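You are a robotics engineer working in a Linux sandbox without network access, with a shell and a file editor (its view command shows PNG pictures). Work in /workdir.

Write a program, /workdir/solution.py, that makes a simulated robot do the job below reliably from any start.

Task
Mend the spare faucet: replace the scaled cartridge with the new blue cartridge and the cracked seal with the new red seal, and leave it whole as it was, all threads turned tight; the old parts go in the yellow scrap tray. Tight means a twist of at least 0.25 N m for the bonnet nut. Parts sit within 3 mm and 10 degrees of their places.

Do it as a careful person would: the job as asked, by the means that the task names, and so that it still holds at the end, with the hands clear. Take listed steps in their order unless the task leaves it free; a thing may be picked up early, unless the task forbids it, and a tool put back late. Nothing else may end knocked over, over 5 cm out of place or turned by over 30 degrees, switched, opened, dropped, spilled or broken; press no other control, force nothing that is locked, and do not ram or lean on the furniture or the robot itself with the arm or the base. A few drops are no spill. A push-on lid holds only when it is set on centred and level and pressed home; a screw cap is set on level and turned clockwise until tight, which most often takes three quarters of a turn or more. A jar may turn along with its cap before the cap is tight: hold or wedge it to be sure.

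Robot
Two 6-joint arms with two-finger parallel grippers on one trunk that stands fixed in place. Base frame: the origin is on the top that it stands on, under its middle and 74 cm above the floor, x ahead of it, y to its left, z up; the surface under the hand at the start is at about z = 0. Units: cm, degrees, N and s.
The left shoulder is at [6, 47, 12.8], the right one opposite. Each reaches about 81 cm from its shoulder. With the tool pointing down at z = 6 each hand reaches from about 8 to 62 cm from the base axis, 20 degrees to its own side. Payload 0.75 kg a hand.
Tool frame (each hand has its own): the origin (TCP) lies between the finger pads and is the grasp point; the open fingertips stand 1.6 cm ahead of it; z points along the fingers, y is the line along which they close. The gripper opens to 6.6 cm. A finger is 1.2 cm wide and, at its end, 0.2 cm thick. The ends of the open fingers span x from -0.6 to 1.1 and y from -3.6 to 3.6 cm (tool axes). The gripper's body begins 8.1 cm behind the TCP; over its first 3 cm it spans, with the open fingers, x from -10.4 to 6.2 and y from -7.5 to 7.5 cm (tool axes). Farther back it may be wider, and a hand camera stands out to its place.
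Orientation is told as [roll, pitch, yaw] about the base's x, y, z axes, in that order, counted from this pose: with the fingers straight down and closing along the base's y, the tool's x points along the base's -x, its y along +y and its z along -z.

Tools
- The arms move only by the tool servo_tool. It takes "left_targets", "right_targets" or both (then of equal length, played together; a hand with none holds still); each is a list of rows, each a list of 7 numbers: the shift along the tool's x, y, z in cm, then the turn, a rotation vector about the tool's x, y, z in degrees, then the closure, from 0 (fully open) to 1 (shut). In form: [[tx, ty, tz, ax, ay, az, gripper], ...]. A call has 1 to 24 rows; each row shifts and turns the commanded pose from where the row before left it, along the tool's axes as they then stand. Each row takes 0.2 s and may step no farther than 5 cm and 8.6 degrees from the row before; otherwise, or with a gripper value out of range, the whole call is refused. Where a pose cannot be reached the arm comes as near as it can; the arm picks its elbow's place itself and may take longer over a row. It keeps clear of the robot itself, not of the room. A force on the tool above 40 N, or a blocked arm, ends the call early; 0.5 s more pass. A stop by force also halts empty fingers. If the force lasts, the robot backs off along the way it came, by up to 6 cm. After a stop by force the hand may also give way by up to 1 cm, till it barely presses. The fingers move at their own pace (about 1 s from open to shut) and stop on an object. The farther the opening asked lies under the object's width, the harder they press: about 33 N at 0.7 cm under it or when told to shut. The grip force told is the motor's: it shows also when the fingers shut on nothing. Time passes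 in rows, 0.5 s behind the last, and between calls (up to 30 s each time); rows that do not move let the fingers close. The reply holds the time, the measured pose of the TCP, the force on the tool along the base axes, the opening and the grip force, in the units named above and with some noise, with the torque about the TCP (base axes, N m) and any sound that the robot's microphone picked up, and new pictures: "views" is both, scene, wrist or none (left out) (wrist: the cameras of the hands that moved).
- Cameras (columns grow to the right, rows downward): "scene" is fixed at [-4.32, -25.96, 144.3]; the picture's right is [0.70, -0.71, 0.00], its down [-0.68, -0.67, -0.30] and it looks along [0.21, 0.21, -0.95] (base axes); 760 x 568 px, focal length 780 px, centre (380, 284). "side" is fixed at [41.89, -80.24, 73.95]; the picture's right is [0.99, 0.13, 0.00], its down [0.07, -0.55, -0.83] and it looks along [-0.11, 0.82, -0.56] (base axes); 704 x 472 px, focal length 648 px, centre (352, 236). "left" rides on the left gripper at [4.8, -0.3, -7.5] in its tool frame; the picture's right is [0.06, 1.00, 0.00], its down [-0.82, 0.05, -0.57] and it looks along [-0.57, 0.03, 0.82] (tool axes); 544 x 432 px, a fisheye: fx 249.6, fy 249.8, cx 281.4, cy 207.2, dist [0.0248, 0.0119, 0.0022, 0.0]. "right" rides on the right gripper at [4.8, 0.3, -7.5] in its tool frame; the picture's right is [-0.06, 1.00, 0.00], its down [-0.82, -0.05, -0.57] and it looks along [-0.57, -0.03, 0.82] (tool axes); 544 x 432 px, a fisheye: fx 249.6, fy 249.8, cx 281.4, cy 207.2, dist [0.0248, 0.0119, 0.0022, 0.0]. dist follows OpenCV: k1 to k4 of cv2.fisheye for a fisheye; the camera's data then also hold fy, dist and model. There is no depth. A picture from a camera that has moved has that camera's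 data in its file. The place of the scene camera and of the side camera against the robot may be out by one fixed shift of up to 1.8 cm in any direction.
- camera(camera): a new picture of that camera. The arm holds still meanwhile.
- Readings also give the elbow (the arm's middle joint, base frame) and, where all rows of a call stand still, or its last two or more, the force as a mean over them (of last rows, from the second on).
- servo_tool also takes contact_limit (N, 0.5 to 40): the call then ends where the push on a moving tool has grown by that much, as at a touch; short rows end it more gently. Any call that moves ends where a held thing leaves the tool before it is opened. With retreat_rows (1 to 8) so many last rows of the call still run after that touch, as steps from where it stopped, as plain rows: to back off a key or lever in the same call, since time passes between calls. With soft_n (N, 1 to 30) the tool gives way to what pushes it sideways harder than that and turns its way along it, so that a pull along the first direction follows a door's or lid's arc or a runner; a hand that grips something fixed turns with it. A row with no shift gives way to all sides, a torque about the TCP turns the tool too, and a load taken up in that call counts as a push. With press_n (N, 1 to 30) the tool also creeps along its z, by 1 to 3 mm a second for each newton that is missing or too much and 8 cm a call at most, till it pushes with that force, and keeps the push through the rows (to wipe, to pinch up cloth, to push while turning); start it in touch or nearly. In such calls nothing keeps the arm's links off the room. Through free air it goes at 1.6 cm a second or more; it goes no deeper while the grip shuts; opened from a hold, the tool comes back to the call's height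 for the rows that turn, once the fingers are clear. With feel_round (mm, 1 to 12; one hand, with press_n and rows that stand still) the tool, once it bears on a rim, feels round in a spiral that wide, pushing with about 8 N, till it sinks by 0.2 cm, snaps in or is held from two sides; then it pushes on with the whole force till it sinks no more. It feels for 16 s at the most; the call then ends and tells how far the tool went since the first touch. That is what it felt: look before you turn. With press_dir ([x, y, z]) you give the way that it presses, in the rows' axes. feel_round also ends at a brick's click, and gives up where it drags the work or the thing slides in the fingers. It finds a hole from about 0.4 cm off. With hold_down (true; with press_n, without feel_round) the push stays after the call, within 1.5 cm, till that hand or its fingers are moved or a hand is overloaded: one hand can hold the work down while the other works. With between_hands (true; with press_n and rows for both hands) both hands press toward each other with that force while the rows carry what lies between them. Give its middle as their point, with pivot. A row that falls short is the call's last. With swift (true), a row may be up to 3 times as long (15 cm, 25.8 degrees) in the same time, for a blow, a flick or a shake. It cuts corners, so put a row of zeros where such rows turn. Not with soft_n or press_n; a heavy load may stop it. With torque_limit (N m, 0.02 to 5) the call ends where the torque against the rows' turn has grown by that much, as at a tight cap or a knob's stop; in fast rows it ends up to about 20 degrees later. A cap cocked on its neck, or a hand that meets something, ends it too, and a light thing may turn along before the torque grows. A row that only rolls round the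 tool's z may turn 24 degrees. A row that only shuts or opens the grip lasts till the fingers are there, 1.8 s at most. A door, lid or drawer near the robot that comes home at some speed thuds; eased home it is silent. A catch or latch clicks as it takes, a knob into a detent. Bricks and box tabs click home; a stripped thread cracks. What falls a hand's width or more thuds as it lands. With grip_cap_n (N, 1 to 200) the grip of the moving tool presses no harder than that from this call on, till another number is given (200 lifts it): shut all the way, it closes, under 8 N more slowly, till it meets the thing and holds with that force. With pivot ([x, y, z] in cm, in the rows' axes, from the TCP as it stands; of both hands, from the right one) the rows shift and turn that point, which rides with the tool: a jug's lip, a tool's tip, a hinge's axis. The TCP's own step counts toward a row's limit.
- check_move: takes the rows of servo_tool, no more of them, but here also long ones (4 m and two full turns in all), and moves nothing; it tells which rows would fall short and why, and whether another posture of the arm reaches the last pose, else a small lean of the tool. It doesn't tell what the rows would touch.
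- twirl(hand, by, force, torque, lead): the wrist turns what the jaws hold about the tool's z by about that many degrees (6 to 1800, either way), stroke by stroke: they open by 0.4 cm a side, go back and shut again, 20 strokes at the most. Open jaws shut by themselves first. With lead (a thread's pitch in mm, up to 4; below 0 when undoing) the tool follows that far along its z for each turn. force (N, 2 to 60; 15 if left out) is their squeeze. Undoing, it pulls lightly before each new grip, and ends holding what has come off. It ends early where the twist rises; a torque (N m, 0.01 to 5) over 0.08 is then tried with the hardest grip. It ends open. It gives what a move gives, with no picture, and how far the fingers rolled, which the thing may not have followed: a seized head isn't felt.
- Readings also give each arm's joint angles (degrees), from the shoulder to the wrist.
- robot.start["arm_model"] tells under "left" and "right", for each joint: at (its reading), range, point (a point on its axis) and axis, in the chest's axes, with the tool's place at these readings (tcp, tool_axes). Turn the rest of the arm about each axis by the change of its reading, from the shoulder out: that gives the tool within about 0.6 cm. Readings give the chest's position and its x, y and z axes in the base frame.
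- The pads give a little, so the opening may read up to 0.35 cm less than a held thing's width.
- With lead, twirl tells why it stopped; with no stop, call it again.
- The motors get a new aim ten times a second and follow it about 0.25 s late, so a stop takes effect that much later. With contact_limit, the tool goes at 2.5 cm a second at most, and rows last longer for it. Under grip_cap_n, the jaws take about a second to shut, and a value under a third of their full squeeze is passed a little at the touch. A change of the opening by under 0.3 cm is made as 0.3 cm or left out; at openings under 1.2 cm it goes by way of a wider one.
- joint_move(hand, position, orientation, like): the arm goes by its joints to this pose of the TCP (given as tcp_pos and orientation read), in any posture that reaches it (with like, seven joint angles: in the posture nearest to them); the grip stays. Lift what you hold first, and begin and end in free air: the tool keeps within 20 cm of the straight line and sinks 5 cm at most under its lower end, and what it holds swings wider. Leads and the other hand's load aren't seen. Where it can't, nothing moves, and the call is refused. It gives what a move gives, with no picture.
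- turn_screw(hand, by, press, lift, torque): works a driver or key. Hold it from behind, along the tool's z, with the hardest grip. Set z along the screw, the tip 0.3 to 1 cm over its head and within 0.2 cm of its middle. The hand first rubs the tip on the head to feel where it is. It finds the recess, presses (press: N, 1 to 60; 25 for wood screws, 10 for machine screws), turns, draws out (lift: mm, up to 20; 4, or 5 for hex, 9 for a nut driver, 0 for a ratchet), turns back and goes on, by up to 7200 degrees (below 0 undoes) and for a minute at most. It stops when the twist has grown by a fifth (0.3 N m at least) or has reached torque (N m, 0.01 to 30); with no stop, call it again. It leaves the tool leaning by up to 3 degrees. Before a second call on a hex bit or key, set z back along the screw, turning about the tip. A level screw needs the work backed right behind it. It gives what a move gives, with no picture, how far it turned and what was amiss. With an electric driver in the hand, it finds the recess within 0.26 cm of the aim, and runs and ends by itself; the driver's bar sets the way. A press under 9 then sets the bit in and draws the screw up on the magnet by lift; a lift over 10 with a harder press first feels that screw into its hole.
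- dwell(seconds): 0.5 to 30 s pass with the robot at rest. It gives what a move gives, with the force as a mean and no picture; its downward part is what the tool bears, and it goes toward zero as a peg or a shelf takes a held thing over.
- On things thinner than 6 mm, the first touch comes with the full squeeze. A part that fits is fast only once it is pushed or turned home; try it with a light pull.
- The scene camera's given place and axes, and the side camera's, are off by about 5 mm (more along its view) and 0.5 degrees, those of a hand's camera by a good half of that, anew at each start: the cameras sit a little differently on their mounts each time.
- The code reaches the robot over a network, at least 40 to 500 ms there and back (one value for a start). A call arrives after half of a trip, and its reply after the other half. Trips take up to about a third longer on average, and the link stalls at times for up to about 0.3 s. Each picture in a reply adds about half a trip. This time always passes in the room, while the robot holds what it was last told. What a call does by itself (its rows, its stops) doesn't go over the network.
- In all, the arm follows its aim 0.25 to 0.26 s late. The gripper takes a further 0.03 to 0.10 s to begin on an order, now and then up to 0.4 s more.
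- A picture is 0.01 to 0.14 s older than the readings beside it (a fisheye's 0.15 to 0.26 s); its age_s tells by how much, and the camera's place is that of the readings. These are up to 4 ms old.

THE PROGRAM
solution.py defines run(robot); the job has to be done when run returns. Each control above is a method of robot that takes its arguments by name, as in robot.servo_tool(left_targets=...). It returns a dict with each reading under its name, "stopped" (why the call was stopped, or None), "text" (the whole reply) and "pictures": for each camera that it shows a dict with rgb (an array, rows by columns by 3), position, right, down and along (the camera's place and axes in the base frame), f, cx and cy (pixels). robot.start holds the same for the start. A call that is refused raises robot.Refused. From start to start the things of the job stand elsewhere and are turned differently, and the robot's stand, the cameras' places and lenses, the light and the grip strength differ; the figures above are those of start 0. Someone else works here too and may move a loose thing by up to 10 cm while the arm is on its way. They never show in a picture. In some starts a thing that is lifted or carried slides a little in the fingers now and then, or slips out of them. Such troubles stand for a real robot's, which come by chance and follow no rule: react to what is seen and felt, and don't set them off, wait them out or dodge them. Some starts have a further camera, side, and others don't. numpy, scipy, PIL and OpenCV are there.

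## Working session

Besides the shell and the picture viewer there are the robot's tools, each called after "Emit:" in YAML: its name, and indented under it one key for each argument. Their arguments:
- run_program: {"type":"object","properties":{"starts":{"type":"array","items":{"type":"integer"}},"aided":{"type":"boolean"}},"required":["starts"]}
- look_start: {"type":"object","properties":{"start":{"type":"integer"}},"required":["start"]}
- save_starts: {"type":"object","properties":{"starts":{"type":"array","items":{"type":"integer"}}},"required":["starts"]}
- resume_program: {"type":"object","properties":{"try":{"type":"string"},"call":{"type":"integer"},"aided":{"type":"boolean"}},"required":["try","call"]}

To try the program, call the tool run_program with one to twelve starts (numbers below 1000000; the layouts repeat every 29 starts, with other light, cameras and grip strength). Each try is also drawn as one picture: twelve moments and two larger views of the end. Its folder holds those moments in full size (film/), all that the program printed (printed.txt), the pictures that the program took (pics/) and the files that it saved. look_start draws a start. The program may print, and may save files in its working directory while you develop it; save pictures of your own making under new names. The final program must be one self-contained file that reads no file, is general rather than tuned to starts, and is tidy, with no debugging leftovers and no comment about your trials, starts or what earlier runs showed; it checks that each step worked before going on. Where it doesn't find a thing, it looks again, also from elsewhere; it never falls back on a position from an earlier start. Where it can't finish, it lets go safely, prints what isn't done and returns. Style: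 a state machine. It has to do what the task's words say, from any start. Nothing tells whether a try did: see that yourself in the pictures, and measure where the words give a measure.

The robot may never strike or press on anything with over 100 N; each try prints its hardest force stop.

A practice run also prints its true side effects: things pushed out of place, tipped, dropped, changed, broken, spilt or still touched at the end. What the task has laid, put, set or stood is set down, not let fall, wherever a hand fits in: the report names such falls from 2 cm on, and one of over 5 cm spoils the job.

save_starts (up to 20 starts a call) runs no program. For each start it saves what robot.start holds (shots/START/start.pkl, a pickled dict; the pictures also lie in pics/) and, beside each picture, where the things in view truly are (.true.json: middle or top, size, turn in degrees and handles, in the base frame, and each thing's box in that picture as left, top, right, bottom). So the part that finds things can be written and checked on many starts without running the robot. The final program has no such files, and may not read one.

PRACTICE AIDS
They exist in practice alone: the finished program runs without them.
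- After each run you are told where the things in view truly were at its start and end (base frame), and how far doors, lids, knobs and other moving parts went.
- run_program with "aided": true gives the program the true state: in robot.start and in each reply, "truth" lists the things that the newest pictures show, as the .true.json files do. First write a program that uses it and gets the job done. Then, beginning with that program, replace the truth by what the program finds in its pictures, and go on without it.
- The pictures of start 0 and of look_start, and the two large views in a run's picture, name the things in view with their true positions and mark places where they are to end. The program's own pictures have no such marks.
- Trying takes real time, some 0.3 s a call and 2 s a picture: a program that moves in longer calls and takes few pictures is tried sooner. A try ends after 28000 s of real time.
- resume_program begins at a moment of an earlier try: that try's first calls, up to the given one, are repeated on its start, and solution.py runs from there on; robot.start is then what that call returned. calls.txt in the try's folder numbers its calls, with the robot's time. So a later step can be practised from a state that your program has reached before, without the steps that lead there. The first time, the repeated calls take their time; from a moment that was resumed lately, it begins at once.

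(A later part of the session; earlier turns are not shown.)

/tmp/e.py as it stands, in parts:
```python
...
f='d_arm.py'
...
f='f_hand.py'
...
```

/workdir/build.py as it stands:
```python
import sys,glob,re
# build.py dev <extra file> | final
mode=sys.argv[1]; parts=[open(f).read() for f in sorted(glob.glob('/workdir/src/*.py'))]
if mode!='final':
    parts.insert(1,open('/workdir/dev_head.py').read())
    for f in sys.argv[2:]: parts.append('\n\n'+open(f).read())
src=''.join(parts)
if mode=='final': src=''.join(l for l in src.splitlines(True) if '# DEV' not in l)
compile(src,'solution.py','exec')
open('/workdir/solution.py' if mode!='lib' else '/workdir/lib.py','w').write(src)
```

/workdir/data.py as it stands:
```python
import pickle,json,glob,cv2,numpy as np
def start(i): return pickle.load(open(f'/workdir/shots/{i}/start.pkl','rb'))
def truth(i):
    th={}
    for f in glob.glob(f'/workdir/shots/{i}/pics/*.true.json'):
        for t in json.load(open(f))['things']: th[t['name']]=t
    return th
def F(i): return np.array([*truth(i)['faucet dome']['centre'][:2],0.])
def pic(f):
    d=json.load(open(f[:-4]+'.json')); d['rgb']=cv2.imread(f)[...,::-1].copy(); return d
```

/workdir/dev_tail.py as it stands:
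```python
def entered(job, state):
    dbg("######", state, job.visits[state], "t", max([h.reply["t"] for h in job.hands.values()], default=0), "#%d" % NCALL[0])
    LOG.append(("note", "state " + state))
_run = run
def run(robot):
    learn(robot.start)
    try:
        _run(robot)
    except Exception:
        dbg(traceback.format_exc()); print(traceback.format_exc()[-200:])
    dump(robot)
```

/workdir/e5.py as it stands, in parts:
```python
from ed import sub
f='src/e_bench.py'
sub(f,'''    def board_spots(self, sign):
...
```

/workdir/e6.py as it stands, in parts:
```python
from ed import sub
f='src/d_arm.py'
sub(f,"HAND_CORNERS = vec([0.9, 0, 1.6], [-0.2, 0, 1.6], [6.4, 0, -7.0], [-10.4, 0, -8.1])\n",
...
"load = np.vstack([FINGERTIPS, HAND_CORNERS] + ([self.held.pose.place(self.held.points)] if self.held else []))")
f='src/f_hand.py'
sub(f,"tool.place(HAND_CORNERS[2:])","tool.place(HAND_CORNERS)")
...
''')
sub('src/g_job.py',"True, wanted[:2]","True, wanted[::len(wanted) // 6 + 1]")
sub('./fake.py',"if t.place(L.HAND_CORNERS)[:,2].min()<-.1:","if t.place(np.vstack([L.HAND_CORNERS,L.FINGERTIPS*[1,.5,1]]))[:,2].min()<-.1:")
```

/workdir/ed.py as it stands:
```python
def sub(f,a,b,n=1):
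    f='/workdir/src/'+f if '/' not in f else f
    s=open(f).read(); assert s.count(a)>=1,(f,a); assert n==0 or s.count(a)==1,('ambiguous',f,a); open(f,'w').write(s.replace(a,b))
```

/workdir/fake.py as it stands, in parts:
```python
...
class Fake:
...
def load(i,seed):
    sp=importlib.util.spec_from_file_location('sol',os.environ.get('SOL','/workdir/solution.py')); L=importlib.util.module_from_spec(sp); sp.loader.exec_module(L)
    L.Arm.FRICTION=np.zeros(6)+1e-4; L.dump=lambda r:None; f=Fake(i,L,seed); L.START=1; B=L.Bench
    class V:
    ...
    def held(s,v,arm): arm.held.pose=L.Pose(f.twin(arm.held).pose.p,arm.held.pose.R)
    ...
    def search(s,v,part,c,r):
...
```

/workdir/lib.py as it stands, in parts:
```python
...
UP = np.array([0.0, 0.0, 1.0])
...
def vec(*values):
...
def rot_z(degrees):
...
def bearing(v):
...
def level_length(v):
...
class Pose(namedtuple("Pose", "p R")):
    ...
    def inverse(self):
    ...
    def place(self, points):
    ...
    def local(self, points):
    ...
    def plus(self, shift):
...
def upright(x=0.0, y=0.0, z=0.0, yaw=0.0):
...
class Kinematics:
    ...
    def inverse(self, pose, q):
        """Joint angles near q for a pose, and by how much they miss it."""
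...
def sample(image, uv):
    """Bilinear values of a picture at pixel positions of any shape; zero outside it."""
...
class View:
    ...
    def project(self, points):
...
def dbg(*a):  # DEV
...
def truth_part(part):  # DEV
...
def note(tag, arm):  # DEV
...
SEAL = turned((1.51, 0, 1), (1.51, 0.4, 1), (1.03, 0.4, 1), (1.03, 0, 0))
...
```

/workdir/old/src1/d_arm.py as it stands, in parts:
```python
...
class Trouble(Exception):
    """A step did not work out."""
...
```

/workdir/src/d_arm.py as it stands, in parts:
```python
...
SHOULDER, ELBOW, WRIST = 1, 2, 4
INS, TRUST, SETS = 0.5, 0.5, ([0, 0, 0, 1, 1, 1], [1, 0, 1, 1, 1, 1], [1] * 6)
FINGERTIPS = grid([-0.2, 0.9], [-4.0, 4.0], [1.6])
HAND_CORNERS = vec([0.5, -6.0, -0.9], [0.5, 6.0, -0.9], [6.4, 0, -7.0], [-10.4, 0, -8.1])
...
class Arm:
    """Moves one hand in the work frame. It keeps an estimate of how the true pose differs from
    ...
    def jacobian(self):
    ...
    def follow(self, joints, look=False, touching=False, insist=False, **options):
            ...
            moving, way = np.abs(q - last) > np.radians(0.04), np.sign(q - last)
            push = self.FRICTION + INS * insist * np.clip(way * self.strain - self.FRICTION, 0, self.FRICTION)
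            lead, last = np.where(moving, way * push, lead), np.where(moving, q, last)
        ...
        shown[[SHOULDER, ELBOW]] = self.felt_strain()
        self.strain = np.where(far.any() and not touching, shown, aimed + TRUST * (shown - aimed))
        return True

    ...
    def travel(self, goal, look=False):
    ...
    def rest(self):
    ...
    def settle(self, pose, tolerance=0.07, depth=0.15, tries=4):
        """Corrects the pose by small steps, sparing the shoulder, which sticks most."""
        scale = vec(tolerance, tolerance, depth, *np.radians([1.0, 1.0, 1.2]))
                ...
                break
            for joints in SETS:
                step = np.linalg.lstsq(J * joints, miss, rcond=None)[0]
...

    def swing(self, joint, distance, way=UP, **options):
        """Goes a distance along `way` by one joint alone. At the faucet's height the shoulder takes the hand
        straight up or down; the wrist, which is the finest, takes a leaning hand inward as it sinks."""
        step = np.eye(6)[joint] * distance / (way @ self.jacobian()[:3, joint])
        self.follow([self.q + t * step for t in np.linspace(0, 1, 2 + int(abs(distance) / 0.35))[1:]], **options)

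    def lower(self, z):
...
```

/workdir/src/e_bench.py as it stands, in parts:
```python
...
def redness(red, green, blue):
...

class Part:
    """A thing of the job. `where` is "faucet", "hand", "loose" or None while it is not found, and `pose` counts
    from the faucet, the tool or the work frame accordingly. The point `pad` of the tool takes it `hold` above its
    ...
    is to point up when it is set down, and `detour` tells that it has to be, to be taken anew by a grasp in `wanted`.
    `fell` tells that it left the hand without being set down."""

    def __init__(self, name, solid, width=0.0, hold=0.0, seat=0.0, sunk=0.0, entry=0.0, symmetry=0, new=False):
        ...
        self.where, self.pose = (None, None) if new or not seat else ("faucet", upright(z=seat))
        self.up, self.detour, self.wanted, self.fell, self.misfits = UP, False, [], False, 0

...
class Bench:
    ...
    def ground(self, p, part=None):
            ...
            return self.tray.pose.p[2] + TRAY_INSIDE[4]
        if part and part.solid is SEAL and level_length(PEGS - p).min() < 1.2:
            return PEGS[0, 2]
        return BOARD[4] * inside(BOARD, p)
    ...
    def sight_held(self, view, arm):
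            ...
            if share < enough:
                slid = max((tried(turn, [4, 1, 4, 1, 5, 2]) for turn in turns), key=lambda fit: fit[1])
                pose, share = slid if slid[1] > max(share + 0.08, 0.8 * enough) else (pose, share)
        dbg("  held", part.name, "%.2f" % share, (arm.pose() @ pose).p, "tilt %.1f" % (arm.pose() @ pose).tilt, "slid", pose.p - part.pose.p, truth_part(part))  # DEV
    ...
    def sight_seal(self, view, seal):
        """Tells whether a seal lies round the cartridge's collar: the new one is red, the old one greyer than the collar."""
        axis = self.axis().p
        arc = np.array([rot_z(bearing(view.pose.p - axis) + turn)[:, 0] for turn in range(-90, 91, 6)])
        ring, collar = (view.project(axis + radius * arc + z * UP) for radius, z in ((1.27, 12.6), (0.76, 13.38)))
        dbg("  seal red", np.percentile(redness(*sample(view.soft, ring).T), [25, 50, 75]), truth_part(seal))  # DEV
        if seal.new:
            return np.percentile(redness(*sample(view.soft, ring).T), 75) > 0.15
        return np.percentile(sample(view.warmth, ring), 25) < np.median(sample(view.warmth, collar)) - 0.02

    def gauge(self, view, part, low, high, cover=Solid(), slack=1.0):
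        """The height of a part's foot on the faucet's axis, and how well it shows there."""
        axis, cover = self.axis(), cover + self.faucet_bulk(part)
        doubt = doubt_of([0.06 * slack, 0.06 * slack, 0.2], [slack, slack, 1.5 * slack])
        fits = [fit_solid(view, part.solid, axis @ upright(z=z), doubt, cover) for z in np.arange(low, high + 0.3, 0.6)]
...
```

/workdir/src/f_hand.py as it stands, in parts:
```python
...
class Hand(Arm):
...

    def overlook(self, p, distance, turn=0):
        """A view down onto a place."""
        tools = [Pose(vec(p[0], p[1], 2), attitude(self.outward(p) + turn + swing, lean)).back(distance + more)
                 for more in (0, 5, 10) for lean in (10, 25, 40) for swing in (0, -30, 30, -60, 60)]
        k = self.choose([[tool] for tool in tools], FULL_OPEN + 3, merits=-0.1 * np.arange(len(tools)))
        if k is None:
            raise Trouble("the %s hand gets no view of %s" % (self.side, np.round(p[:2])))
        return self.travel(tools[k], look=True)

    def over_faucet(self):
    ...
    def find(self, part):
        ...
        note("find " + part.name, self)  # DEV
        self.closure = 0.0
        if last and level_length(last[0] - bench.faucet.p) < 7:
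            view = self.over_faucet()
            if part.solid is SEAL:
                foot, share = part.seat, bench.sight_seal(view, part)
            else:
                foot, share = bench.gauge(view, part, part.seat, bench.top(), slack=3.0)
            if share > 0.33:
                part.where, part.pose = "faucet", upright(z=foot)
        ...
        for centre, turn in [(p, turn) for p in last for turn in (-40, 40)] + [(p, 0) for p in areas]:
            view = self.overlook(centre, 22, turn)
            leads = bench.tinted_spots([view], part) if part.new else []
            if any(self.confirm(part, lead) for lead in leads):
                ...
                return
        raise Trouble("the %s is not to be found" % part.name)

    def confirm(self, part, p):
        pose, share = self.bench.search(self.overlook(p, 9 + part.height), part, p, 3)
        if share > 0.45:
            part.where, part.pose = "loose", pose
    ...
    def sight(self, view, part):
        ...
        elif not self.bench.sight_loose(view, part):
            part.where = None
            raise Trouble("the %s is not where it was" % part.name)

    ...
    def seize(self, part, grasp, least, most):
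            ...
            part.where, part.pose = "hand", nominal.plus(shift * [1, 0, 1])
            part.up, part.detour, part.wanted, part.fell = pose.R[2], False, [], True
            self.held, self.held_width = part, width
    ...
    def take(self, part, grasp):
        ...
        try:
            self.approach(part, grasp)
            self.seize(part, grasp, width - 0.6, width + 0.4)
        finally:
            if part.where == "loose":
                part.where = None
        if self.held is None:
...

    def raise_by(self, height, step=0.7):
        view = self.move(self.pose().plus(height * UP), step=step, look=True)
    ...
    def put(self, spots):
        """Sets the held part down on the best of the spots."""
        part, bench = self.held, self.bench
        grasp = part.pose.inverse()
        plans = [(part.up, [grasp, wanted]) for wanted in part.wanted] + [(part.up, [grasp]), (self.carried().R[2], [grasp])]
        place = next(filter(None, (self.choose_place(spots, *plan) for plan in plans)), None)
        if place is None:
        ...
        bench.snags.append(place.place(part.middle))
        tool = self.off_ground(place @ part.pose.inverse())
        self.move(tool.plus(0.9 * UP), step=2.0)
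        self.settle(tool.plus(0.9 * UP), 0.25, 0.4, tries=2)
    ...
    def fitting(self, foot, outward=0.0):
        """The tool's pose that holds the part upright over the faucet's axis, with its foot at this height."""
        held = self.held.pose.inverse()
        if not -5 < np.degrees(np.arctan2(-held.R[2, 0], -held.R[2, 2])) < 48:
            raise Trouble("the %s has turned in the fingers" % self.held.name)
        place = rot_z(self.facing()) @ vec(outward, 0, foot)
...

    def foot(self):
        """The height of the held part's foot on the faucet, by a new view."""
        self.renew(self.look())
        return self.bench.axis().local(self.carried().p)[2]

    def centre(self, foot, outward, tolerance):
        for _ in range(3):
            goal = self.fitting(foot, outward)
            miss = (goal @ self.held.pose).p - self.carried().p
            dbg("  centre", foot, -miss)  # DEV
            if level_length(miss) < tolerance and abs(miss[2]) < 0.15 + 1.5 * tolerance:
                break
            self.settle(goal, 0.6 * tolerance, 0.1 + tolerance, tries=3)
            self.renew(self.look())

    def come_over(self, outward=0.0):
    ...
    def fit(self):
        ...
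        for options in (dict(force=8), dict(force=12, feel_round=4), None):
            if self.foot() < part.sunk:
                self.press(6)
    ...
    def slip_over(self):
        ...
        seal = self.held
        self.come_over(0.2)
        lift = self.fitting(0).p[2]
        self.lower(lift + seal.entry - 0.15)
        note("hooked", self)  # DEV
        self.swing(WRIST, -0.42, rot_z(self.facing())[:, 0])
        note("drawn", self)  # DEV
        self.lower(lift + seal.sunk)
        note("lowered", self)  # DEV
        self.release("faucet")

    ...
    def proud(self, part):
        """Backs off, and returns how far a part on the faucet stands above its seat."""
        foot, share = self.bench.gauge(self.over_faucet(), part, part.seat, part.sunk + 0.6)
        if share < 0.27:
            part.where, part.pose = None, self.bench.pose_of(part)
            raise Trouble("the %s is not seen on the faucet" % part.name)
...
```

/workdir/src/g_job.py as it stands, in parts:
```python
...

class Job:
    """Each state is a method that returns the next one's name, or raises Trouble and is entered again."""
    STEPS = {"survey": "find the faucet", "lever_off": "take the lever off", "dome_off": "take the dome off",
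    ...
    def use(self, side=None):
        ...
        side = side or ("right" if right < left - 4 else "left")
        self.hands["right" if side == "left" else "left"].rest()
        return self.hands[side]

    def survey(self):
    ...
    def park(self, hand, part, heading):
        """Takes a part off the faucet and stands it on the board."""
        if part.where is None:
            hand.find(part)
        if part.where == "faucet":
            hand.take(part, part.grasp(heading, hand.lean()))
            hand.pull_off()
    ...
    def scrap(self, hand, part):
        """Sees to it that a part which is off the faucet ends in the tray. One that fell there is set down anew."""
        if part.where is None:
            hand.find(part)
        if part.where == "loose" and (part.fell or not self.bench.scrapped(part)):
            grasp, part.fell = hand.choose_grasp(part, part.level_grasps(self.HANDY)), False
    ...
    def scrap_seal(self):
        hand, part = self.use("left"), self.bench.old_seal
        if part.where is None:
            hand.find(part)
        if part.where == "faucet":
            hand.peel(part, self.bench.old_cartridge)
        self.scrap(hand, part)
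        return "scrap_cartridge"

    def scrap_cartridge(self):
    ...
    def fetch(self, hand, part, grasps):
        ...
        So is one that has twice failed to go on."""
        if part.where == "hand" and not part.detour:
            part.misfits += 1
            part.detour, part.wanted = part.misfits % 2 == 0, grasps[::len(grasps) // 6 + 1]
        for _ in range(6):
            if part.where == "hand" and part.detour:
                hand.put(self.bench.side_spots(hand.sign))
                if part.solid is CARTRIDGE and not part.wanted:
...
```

```bash
cd /workdir && cp -r src old/src_012 && cat > e7.py <<'EOF'
from ed import sub
# ---- arm tidy
sub('d_arm.py','''INS, TRUST, SETS = 0.5, 0.5, ([0, 0, 0, 1, 1, 1], [1, 0, 1, 1, 1, 1], [1] * 6)
''','''JOINT_SETS = ([0, 0, 0, 1, 1, 1], [0, 1, 0, 1, 1, 1], [1, 0, 1, 1, 1, 1], [1, 1, 1, 1, 1, 1])
''')
sub('d_arm.py','INS * insist','0.5 * insist')
sub('d_arm.py','aimed + TRUST * (shown - aimed))','(aimed + shown) / 2)')
sub('d_arm.py','for joints in SETS:','for joints in JOINT_SETS:')
sub('d_arm.py','"""Corrects the pose by small steps, sparing the shoulder, which sticks most."""','"""Corrects the pose by small steps, with as few of the large joints as will do, since these stick most."""')
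sub('d_arm.py','''        step = np.eye(6)[joint] * distance / (way @ self.jacobian()[:3, joint])
        self.follow([self.q + t * step for t in np.linspace(0, 1, 2 + int(abs(distance) / 0.35))[1:]], **options)
''','''        self.follow(self.q + self.arc(joint, distance, way), **options)
''')
sub('d_arm.py','''    def swing(self, joint, distance, way=UP, **options):
        """Goes a distance along `way` by one joint alone. At the faucet's height the shoulder takes the hand
        straight up or down; the wrist, which is the finest, takes a leaning hand inward as it sinks."""
        self.follow(self.q + self.arc(joint, distance, way), **options)
''','''    def arc(self, joint, distance, way=UP):
        """The steps by which one joint alone goes a distance along `way`. At the faucet's height the shoulder takes
        the hand straight up or down; the wrist, which is the finest, takes a leaning hand inward as it sinks."""
        step = np.eye(6)[joint] * distance / (way @ self.jacobian()[:3, joint])
        return np.outer(np.linspace(0, 1, 2 + int(abs(distance) / 0.35))[1:], step)

    def swing(self, joint, distance, **options):
        self.follow(self.q + self.arc(joint, distance), **options)
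''')
# ---- 1 fit
sub('f_hand.py','''    def foot(self):
        """The height of the held part's foot on the faucet, by a new view."""
        self.renew(self.look())
        return self.bench.axis().local(self.carried().p)[2]

    def centre(self, foot, outward, tolerance):
        for _ in range(3):
            goal = self.fitting(foot, outward)
            miss = (goal @ self.held.pose).p - self.carried().p
            dbg("  centre", foot, -miss)  # DEV
            if level_length(miss) < tolerance and abs(miss[2]) < 0.15 + 1.5 * tolerance:
                break
            self.settle(goal, 0.6 * tolerance, 0.1 + tolerance, tries=3)
            self.renew(self.look())
''','''    def gone_in(self):
        """Tells by a new view whether the held part has gone into its place."""
        self.renew(self.look())
        foot = self.bench.axis().local(self.carried().p)
        dbg("  foot", foot)  # DEV
        return foot[2] < self.held.sunk and level_length(foot) < 0.5

    def centre(self, foot, outward, tolerance):
        for tries_left in range(3, -1, -1):
            goal = self.fitting(foot, outward)
            miss = (goal @ self.held.pose).p - self.carried().p
            dbg("  centre", foot, -miss)  # DEV
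            slack = tolerance + 0.2 * (tries_left == 0)
            if level_length(miss) < slack and abs(miss[2]) < 0.15 + 1.5 * slack:
                return
            if tries_left:
                self.settle(goal, 0.6 * tolerance, 0.1 + tolerance, tries=3)
                self.renew(self.look())
        raise Trouble("the %s does not come to rest over the faucet" % self.held.name)
''')
sub('f_hand.py','if self.foot() < part.sunk:','if self.gone_in():')
# ---- 2 slip_over
sub('f_hand.py','''        self.come_over(0.2)
        lift = self.fitting(0).p[2]
        self.lower(lift + seal.entry - 0.15)
        note("hooked", self)  # DEV
        self.swing(WRIST, -0.42, rot_z(self.facing())[:, 0])
        note("drawn", self)  # DEV
        self.lower(lift + seal.sunk)
        note("lowered", self)  # DEV
''','''        self.come_over(0.25)
        lift, inward = self.fitting(0).p[2], -rot_z(self.facing())[:, 0]
        self.lower(lift + seal.entry - 0.1)
        note("hooked %s" % self.bench.axis().local(self.carried().p), self)  # DEV
        draw = self.arc(WRIST, (self.fitting(0, -0.4).p - self.pose().p) @ inward, inward)
        drop = self.arc(SHOULDER, lift + seal.sunk - self.pose(self.q + draw[-1]).p[2])
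        self.follow(self.q + np.vstack([draw, draw[-1], draw[-1] + drop]), touching=True)
        note("lowered %s" % self.bench.axis().local(self.carried().p), self)  # DEV
''')
# ---- 3 sight_seal
sub('e_bench.py','''        axis = self.axis().p
        arc = np.array([rot_z(bearing(view.pose.p - axis) + turn)[:, 0] for turn in range(-90, 91, 6)])
        ring, collar = (view.project(axis + radius * arc + z * UP) for radius, z in ((1.27, 12.6), (0.76, 13.38)))
        dbg("  seal red", np.percentile(redness(*sample(view.soft, ring).T), [25, 50, 75]), truth_part(seal))  # DEV
        if seal.new:
            return np.percentile(redness(*sample(view.soft, ring).T), 75) > 0.15
        return np.percentile(sample(view.warmth, ring), 25) < np.median(sample(view.warmth, collar)) - 0.02
''','''        axis = self.axis().p

        def ring(radius, z, span=90):
            turns = bearing(view.pose.p - axis) + np.arange(-span, span + 1, 6)
            return view.project(np.array([axis + rot_z(turn) @ vec(radius, 0, z) for turn in turns]))

        if seal.new:
            rings = np.vstack([ring(1.27, z, 180) for z in (12.6, 13.1, 13.6)])
            dbg("  seal red", np.percentile(redness(*sample(view.soft, rings).T), [50, 75, 85, 95]), truth_part(seal))  # DEV
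            return np.percentile(redness(*sample(view.soft, rings).T), 85) > 0.15
        return np.percentile(sample(view.warmth, ring(1.27, 12.6)), 25) < np.median(sample(view.warmth, ring(0.76, 13.38))) - 0.02
''')
# ---- 4 lying seals
sub('e_bench.py','''        if part and part.solid is SEAL and level_length(PEGS - p).min() < 1.2:
''','''        if part and part.solid is SEAL and on_peg(p):
''')
sub('e_bench.py','''class Part:
''','''def on_peg(p):
    return level_length(PEGS - p).min() < 1.2


class Part:
''')
sub('f_hand.py','''            self.approach(part, grasp)
            self.seize(part, grasp, width - 0.6, width + 0.4)
''','''            self.approach(part, grasp)
            if part.solid is SEAL and not on_peg(part.pose.p):
                self.sink(self.pose().plus(-0.7 * UP), 0.35)
            self.seize(part, grasp, width - 0.6, width + 0.4)
''')
sub('f_hand.py','''        """Sets the held part down on the best of the spots."""
        part, bench = self.held, self.bench
        grasp = part.pose.inverse()
        plans = [(part.up, [grasp, wanted]) for wanted in part.wanted] + [(part.up, [grasp]), (self.carried().R[2], [grasp])]
''','''        """Sets the held part down on the best of the spots. A seal that has turned in the fingers is laid flat by the ground."""
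        part, bench = self.held, self.bench
        turned_seal = part.solid is SEAL and not -5 < self.grasp_lean() < 48
        grasp = part.grasp(0, 20) if turned_seal else part.pose.inverse()
        plans = [(part.up, [grasp, wanted]) for wanted in part.wanted] + [(part.up, [grasp]), (self.carried().R[2], [grasp])]
''')
sub('f_hand.py','''        tool = self.off_ground(place @ part.pose.inverse())
''','''        tool = self.off_ground(place @ (grasp if turned_seal else part.pose.inverse()))
''')
sub('f_hand.py','''        held = self.held.pose.inverse()
        if not -5 < np.degrees(np.arctan2(-held.R[2, 0], -held.R[2, 2])) < 48:
''','''        held = self.held.pose.inverse()
        if not self.holds_upright():
''')
sub('f_hand.py','not -5 < self.grasp_lean() < 48','not self.holds_upright()')
sub('f_hand.py','''    def raise_by(self''','''    def holds_upright(self):
        """Tells whether a usual lean of the tool brings the held part upright."""
        axis = self.held.pose.R[:, 2]
        return -5 < np.degrees(np.arctan2(-axis[0], -axis[2])) < 48

    def raise_by(self''')
# ---- 5 find
sub('f_hand.py','''    def overlook(self, p, distance, turn=0):
        """A view down onto a place."""
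''','''    def viewpoint(self, p, distance, turn=0):
        """A tool pose that looks down onto a place, or None."""
''')
sub('f_hand.py','''        if k is None:
            raise Trouble("the %s hand gets no view of %s" % (self.side, np.round(p[:2])))
        return self.travel(tools[k], look=True)
''','''        return None if k is None else tools[k]

    def overlook(self, p, distance, turn=0):
        tool = self.viewpoint(p, distance, turn)
        if tool is None:
            raise Trouble("the %s hand gets no view of %s" % (self.side, np.round(p[:2])))
        return self.travel(tool, look=True)
''')
sub('f_hand.py','''            view = self.overlook(centre, 22, turn)
            leads''','''            tool = self.viewpoint(centre, 22, turn)
            if tool is None:
                continue
            view = self.travel(tool, look=True)
            leads''')
sub('f_hand.py','''        raise Trouble("the %s is not to be found" % part.name)

    def confirm(self, part, p):
        pose, share = self.bench.search(self.overlook(p, 9 + part.height), part, p, 3)
''','''        part.beyond = self.side
        raise Trouble("the %s hand does not find the %s" % (self.side, part.name))

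    def confirm(self, part, p):
        """Looks for a part at a place from close by; tells whether it is there."""
        tool = self.viewpoint(p, 9 + part.height)
        pose, share = self.bench.search(self.travel(tool, look=True), part, p, 3) if tool else (None, 0.0)
''')
sub('f_hand.py','''            part.where = None
            raise Trouble("the %s hand cannot get at''','''            part.where, part.beyond = None, self.side
            raise Trouble("the %s hand cannot get at''')
sub('f_hand.py','part.up, part.detour, part.wanted, part.fell = pose.R[2], False, [], True','part.up, part.detour, part.wanted, part.fell, part.beyond = pose.R[2], False, [], True, None')
sub('e_bench.py','self.up, self.detour, self.wanted, self.fell, self.misfits = UP, False, [], False, 0','self.up, self.detour, self.wanted, self.fell, self.beyond, self.misfits = UP, False, [], False, None, 0')
sub('e_bench.py','`fell` tells that it left the hand without being set down."""','`fell` tells that it left the hand without being set down, and `beyond` names a hand that did not get at it."""')
sub('g_job.py','''        self.hands["right" if side == "left" else "left"].rest()
        return self.hands[side]
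''','''        self.hands[OPPOSITE[side]].rest()
        return self.hands[side]

    def locate(self, hand, part):
        """Finds a part that is lost. What the hand does not find or get at, the other one sets down midway between them."""
        other, bench = self.hands[OPPOSITE[hand.side]], self.bench
        if part.beyond == hand.side or other.held is part:
            self.use(other.side)
            if part.where is None:
                other.find(part)
            part.beyond = None
            if part.where == "loose":
                other.take(part, other.choose_grasp(part, part.level_grasps(self.HANDY)))
                other.raise_by(3.0)
            if part.where == "hand":
                other.put([p for p in bench.side_spots(1) + bench.side_spots(-1) if abs(other.frame.place(p)[1]) < 12])
            self.use(hand.side)
        if part.where is None:
            hand.find(part)
''')
sub('g_job.py','''class Job:
''','''OPPOSITE = {"left": "right", "right": "left"}


class Job:
''')
sub('g_job.py','''        """Takes a part off the faucet and stands it on the board."""
        if part.where is None:
            hand.find(part)
''','''        """Takes a part off the faucet and stands it on the board."""
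        self.locate(hand, part)
''')
sub('g_job.py','''is set down anew."""
        if part.where is None:
            hand.find(part)
        if part.where == "loose" and (part.fell''','''is set down anew."""
        self.locate(hand, part)
        if part.where == "loose" and (part.fell''')
sub('g_job.py','''self.bench.old_seal
        if part.where is None:
            hand.find(part)
''','''self.bench.old_seal
        self.locate(hand, part)
''')
sub('g_job.py','''self.bench.old_cartridge
        if part.where is None:
            hand.find(part)
''','''self.bench.old_cartridge
        self.locate(hand, part)
''')
sub('g_job.py','''        if part.where == "hand" and not part.detour:
''','''        if hand.held is part and not part.detour:
''')
sub('g_job.py','''            if part.where == "hand" and part.detour:
''','''            if hand.held is part and part.detour:
''')
sub('g_job.py','''            if part.where is None:
                hand.find(part)
            if part.where != "loose":
''','''            self.locate(hand, part)
            if part.where != "loose":
''')
# ---- 6 proud
sub('f_hand.py','''        foot, share = self.bench.gauge(self.over_faucet(), part, part.seat, part.sunk + 0.6)
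        if share < 0.27:
''','''        view = self.over_faucet()
        foot, share = self.bench.gauge(view, part, part.seat, part.sunk + 0.6)
        if share < 0.27:
            foot, share = self.bench.gauge(view, part, part.seat, part.sunk + 0.6, slack=3.0)
        if share < 0.27:
''')
# ---- 7 held
sub('e_bench.py','''                slid = max((tried(turn, [4, 1, 4, 1, 5, 2]) for turn in turns), key=lambda fit: fit[1])
''','''                fits = {turn: tried(turn, [4, 1, 4, 1, 5, 2]) for turn in turns}
                slid = fits[max(fits, key=lambda turn: fits[turn][1] - 0.001 * abs(turn))]
''')
EOF
python3 e7.py && grep -n "swing(" src/*.py && python3 - <<'EOF'
s=open('/workdir/fake.py').read()
s=s.replace("L.Arm.FRICTION=np.zeros(6)+1e-4;","L.Arm.FRICTION=np.zeros(6)+1e-4; L.Arm.felt_strain=lambda s:(s.kin.inverse(f.c[s.side],s.q)[0]-s.q)[[1,2]];")
open('/workdir/fake.py','w').write(s)
EOF
python3 build.py dev dev_tail.py && OMP_NUM_THREADS=1 timeout 550 python3 fake.py 0 2 4 13
```

```text
src/d_arm.py:233:    def swing(self, joint, distance, **options):
src/d_arm.py:243:            self.swing(SHOULDER, -min(above - 0.03, 0.3), insist=k > 0)
src/f_hand.py:214:            self.swing(WRIST, tool.p[2] - self.pose().p[2])
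src/f_hand.py:229:            self.swing(SHOULDER, 1.8)
src/f_hand.py:360:        self.swing(SHOULDER, -1.25, touching=True, contact_limit=22)
src/f_hand.py:400:        self.swing(SHOULDER, touching(lean, -0.2).p[2] - self.pose().p[2], contact_limit=22)
@@ 0 t 462 calls 262 pics 94 cpu 5 | -5,12h-76 -8,25h-28 10,10h-94 9,20h-24 6,24h-20 -2,-26h-251 | OK | 
@@ 2 t 449 calls 252 pics 88 cpu 4 | 12,-24h23 -8,-18h48 -0,-25h0 8,20h-11 6,24h-39 | OK | 
@@ 4 t 490 calls 276 pics 100 cpu 6 | -5,12h-81 -8,25h-38 -0,21h-6 9,20h-30 6,24h-27 4,-22h-258 -9,-25h53 | OK | 
@@ 13 t 465 calls 264 pics 93 cpu 5 | 7,-17h34 -4,-14h49 12,-25h22 8,20h-11 6,24h-39 -9,-26h-262 | OK | 
```

```bash
cd /workdir && cat > e7.py <<'EOF'
from ed import sub
sub('f_hand.py','part.up, part.detour, part.wanted, part.fell, part.beyond = pose.R[2], False, [], True, None','part.up, part.detour, part.wanted, part.fell = pose.R[2], False, [], True')
sub('f_hand.py','''        self.closure = 0.0
        if last and level''','''        self.closure, part.beyond = 0.0, None
        if last and level''')
sub('g_job.py','''            part.beyond = None
''','')
EOF
python3 e7.py; python3 build.py dev dev_tail.py; OMP_NUM_THREADS=1 timeout 570 python3 fake.py 32 0:1010 0:1021 0:1032 0:1040 0:1051 2:1061 2:1070 2:1081 2:1092 3:1100 3:1040 2>&1 | cut -c1-420
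```

```text
multiprocessing.pool.RemoteTraceback: 
"""
Traceback (most recent call last):
  File "/workdir/fake.py", line 116, in one
    L,f=load(i,seed); out=io.StringIO(); L.DBG[:]=[out]; t0=time.process_time(); so=sys.stdout; sys.stdout=pr=io.StringIO()
        ~~~~^^^^^^^^
  File "/workdir/fake.py", line 91, in load
    L.Arm.FRICTION=np.zeros(6)+1e-4; L.Arm.felt_strain=lambda s:(s.kin.inverse(f.c[s.side],s.q)[0]-s.q)[[1,2]]; L.dump=lambda r:None; f=Fake(i,L,seed); L.START=1; B=L.Bench
                                                                                                                                        ~~~~^^^^^^^^^^
  File "/workdir/fake.py", line 9, in __init__
    s.L=L; s.start=data.start(i); T=data.truth(i); s.F=data.F(i); s.notes=[]
                   ~~~~~~~~~~^^^
  File "/workdir/data.py", line 2, in start
    def start(i): return pickle.load(open(f'/workdir/shots/{i}/start.pkl','rb'))
                                     ~~~~^^^^^^^^^^^^^^^^^^^^^^^^^^^^^^^^^^^^^^
FileNotFoundError: [Errno 2] No such file or directory: '/workdir/shots/32/start.pkl'
"""

The above exception was the direct cause of the following exception:

Traceback (most recent call last):
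  File "/workdir/fake.py", line 123, in <module>
    for r in Pool(min(os.cpu_count(),8)).imap(one,sys.argv[1:]): print(r,flush=True)
             ~~~~~~~~~~~~~~~~~~~~~~~~~~~~~~~~^^^^^^^^^^^^^^^^^^
FileNotFoundError: [Errno 2] No such file or directory: '/workdir/shots/32/start.pkl'
```

```bash
cd /workdir && ls shots | tr '\n' ' '; OMP_NUM_THREADS=1 timeout 570 python3 fake.py 3 0:1010 0:1021 0:1032 0:1040 0:1051 2:1061 2:1070 2:1081 2:1092 3:1100 3:1040 2>&1 | cut -c1-420
```

```text
0 1 10 11 12 13 14 15 16 17 18 19 2 20 21 22 23 24 25 26 27 28 3 4 5 6 7 8 9 @@ 3 t 444 calls 251 pics 89 cpu 5 | -5,12h-81 -8,25h-38 -0,21h-6 9,20h-30 6,24h-27 | OK | 
@@ 0:1010 t 496 calls 276 pics 102 cpu 6 | -8,20h-9 11,10h-94 9,20h-24 6,24h-20 -9,-27h-62 -6,17h48 | take the lever off: the lever slipped from the hand / OK | ['SLIP lever [-5. 14.  1.] 11']
@@ 0:1021 t 421 calls 223 pics 83 cpu 6 | -5,12h-76 -8,25h-28 9,20h-24 6,24h-20 -2,-26h-251 | e on: the left hand cannot get at the dome / put the dome on: the right hand cannot get at the dome / put the dome on: the left hand cannot get at the dome / put the dome on: the right hand cannot get at the dome / put the dome on: the left hand cannot get at the dome / Not done: put the dome on; put the lever on; check the 
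@@ 0:1032 t 469 calls 264 pics 95 cpu 6 | -5,12h-76 -8,25h-28 10,10h-94 9,20h-24 6,24h-20 -9,-27h-62 | OK | 
@@ 0:1040 t 440 calls 250 pics 89 cpu 5 | -5,12h-76 -8,25h-28 10,10h-94 9,20h-24 6,24h-20 | OK | 
@@ 0:1051 t 446 calls 251 pics 88 cpu 5 | -5,12h-76 -8,25h-28 10,10h-94 9,20h-24 6,24h-20 | OK | 
@@ 2:1061 t 459 calls 253 pics 88 cpu 5 | 12,-24h23 -8,-18h48 -0,-25h0 8,20h-11 6,24h-39 | OK | 
@@ 2:1070 t 449 calls 251 pics 87 cpu 5 | 12,-24h23 -8,-18h48 -0,-25h0 8,20h-11 6,24h-39 | OK | 
@@ 2:1081 t 475 calls 265 pics 94 cpu 6 | 12,-24h23 -8,-18h48 -0,-25h0 8,20h-11 6,24h-39 5,-15h-49 | OK | 
@@ 2:1092 t 510 calls 287 pics 104 cpu 7 | 12,-24h23 -8,-18h48 8,20h-11 6,24h-39 -1,-17h12 -7,-26h65 2,-22h-55 | take the nut off: the bonnet nut slipped from the hand / OK | ['SLIP bonnet nut [ -2. -13.   4.] 180', 'hand hits lever [  3.8 -16.5   8.1]', 'hand hits dome [  3.8 -16.5   8.1]', 'hand hits cracked seal [  3.8 -16.5   8.1]', 'hand hits scaled cartridge [  3.8 -16.5   8.1]']
@@ 3:1100 t 458 calls 261 pics 93 cpu 4 | -5,12h-81 -8,25h-38 -0,21h-6 9,20h-30 6,24h-27 | scrap the cracked seal: the cracked seal slipped from the hand / OK | ['SLIP cracked seal [ 7. 11.  1.] 0']
@@ 3:1040 t 444 calls 251 pics 89 cpu 4 | -5,12h-81 -8,25h-38 -0,21h-6 9,20h-30 6,24h-27 | OK | 
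```

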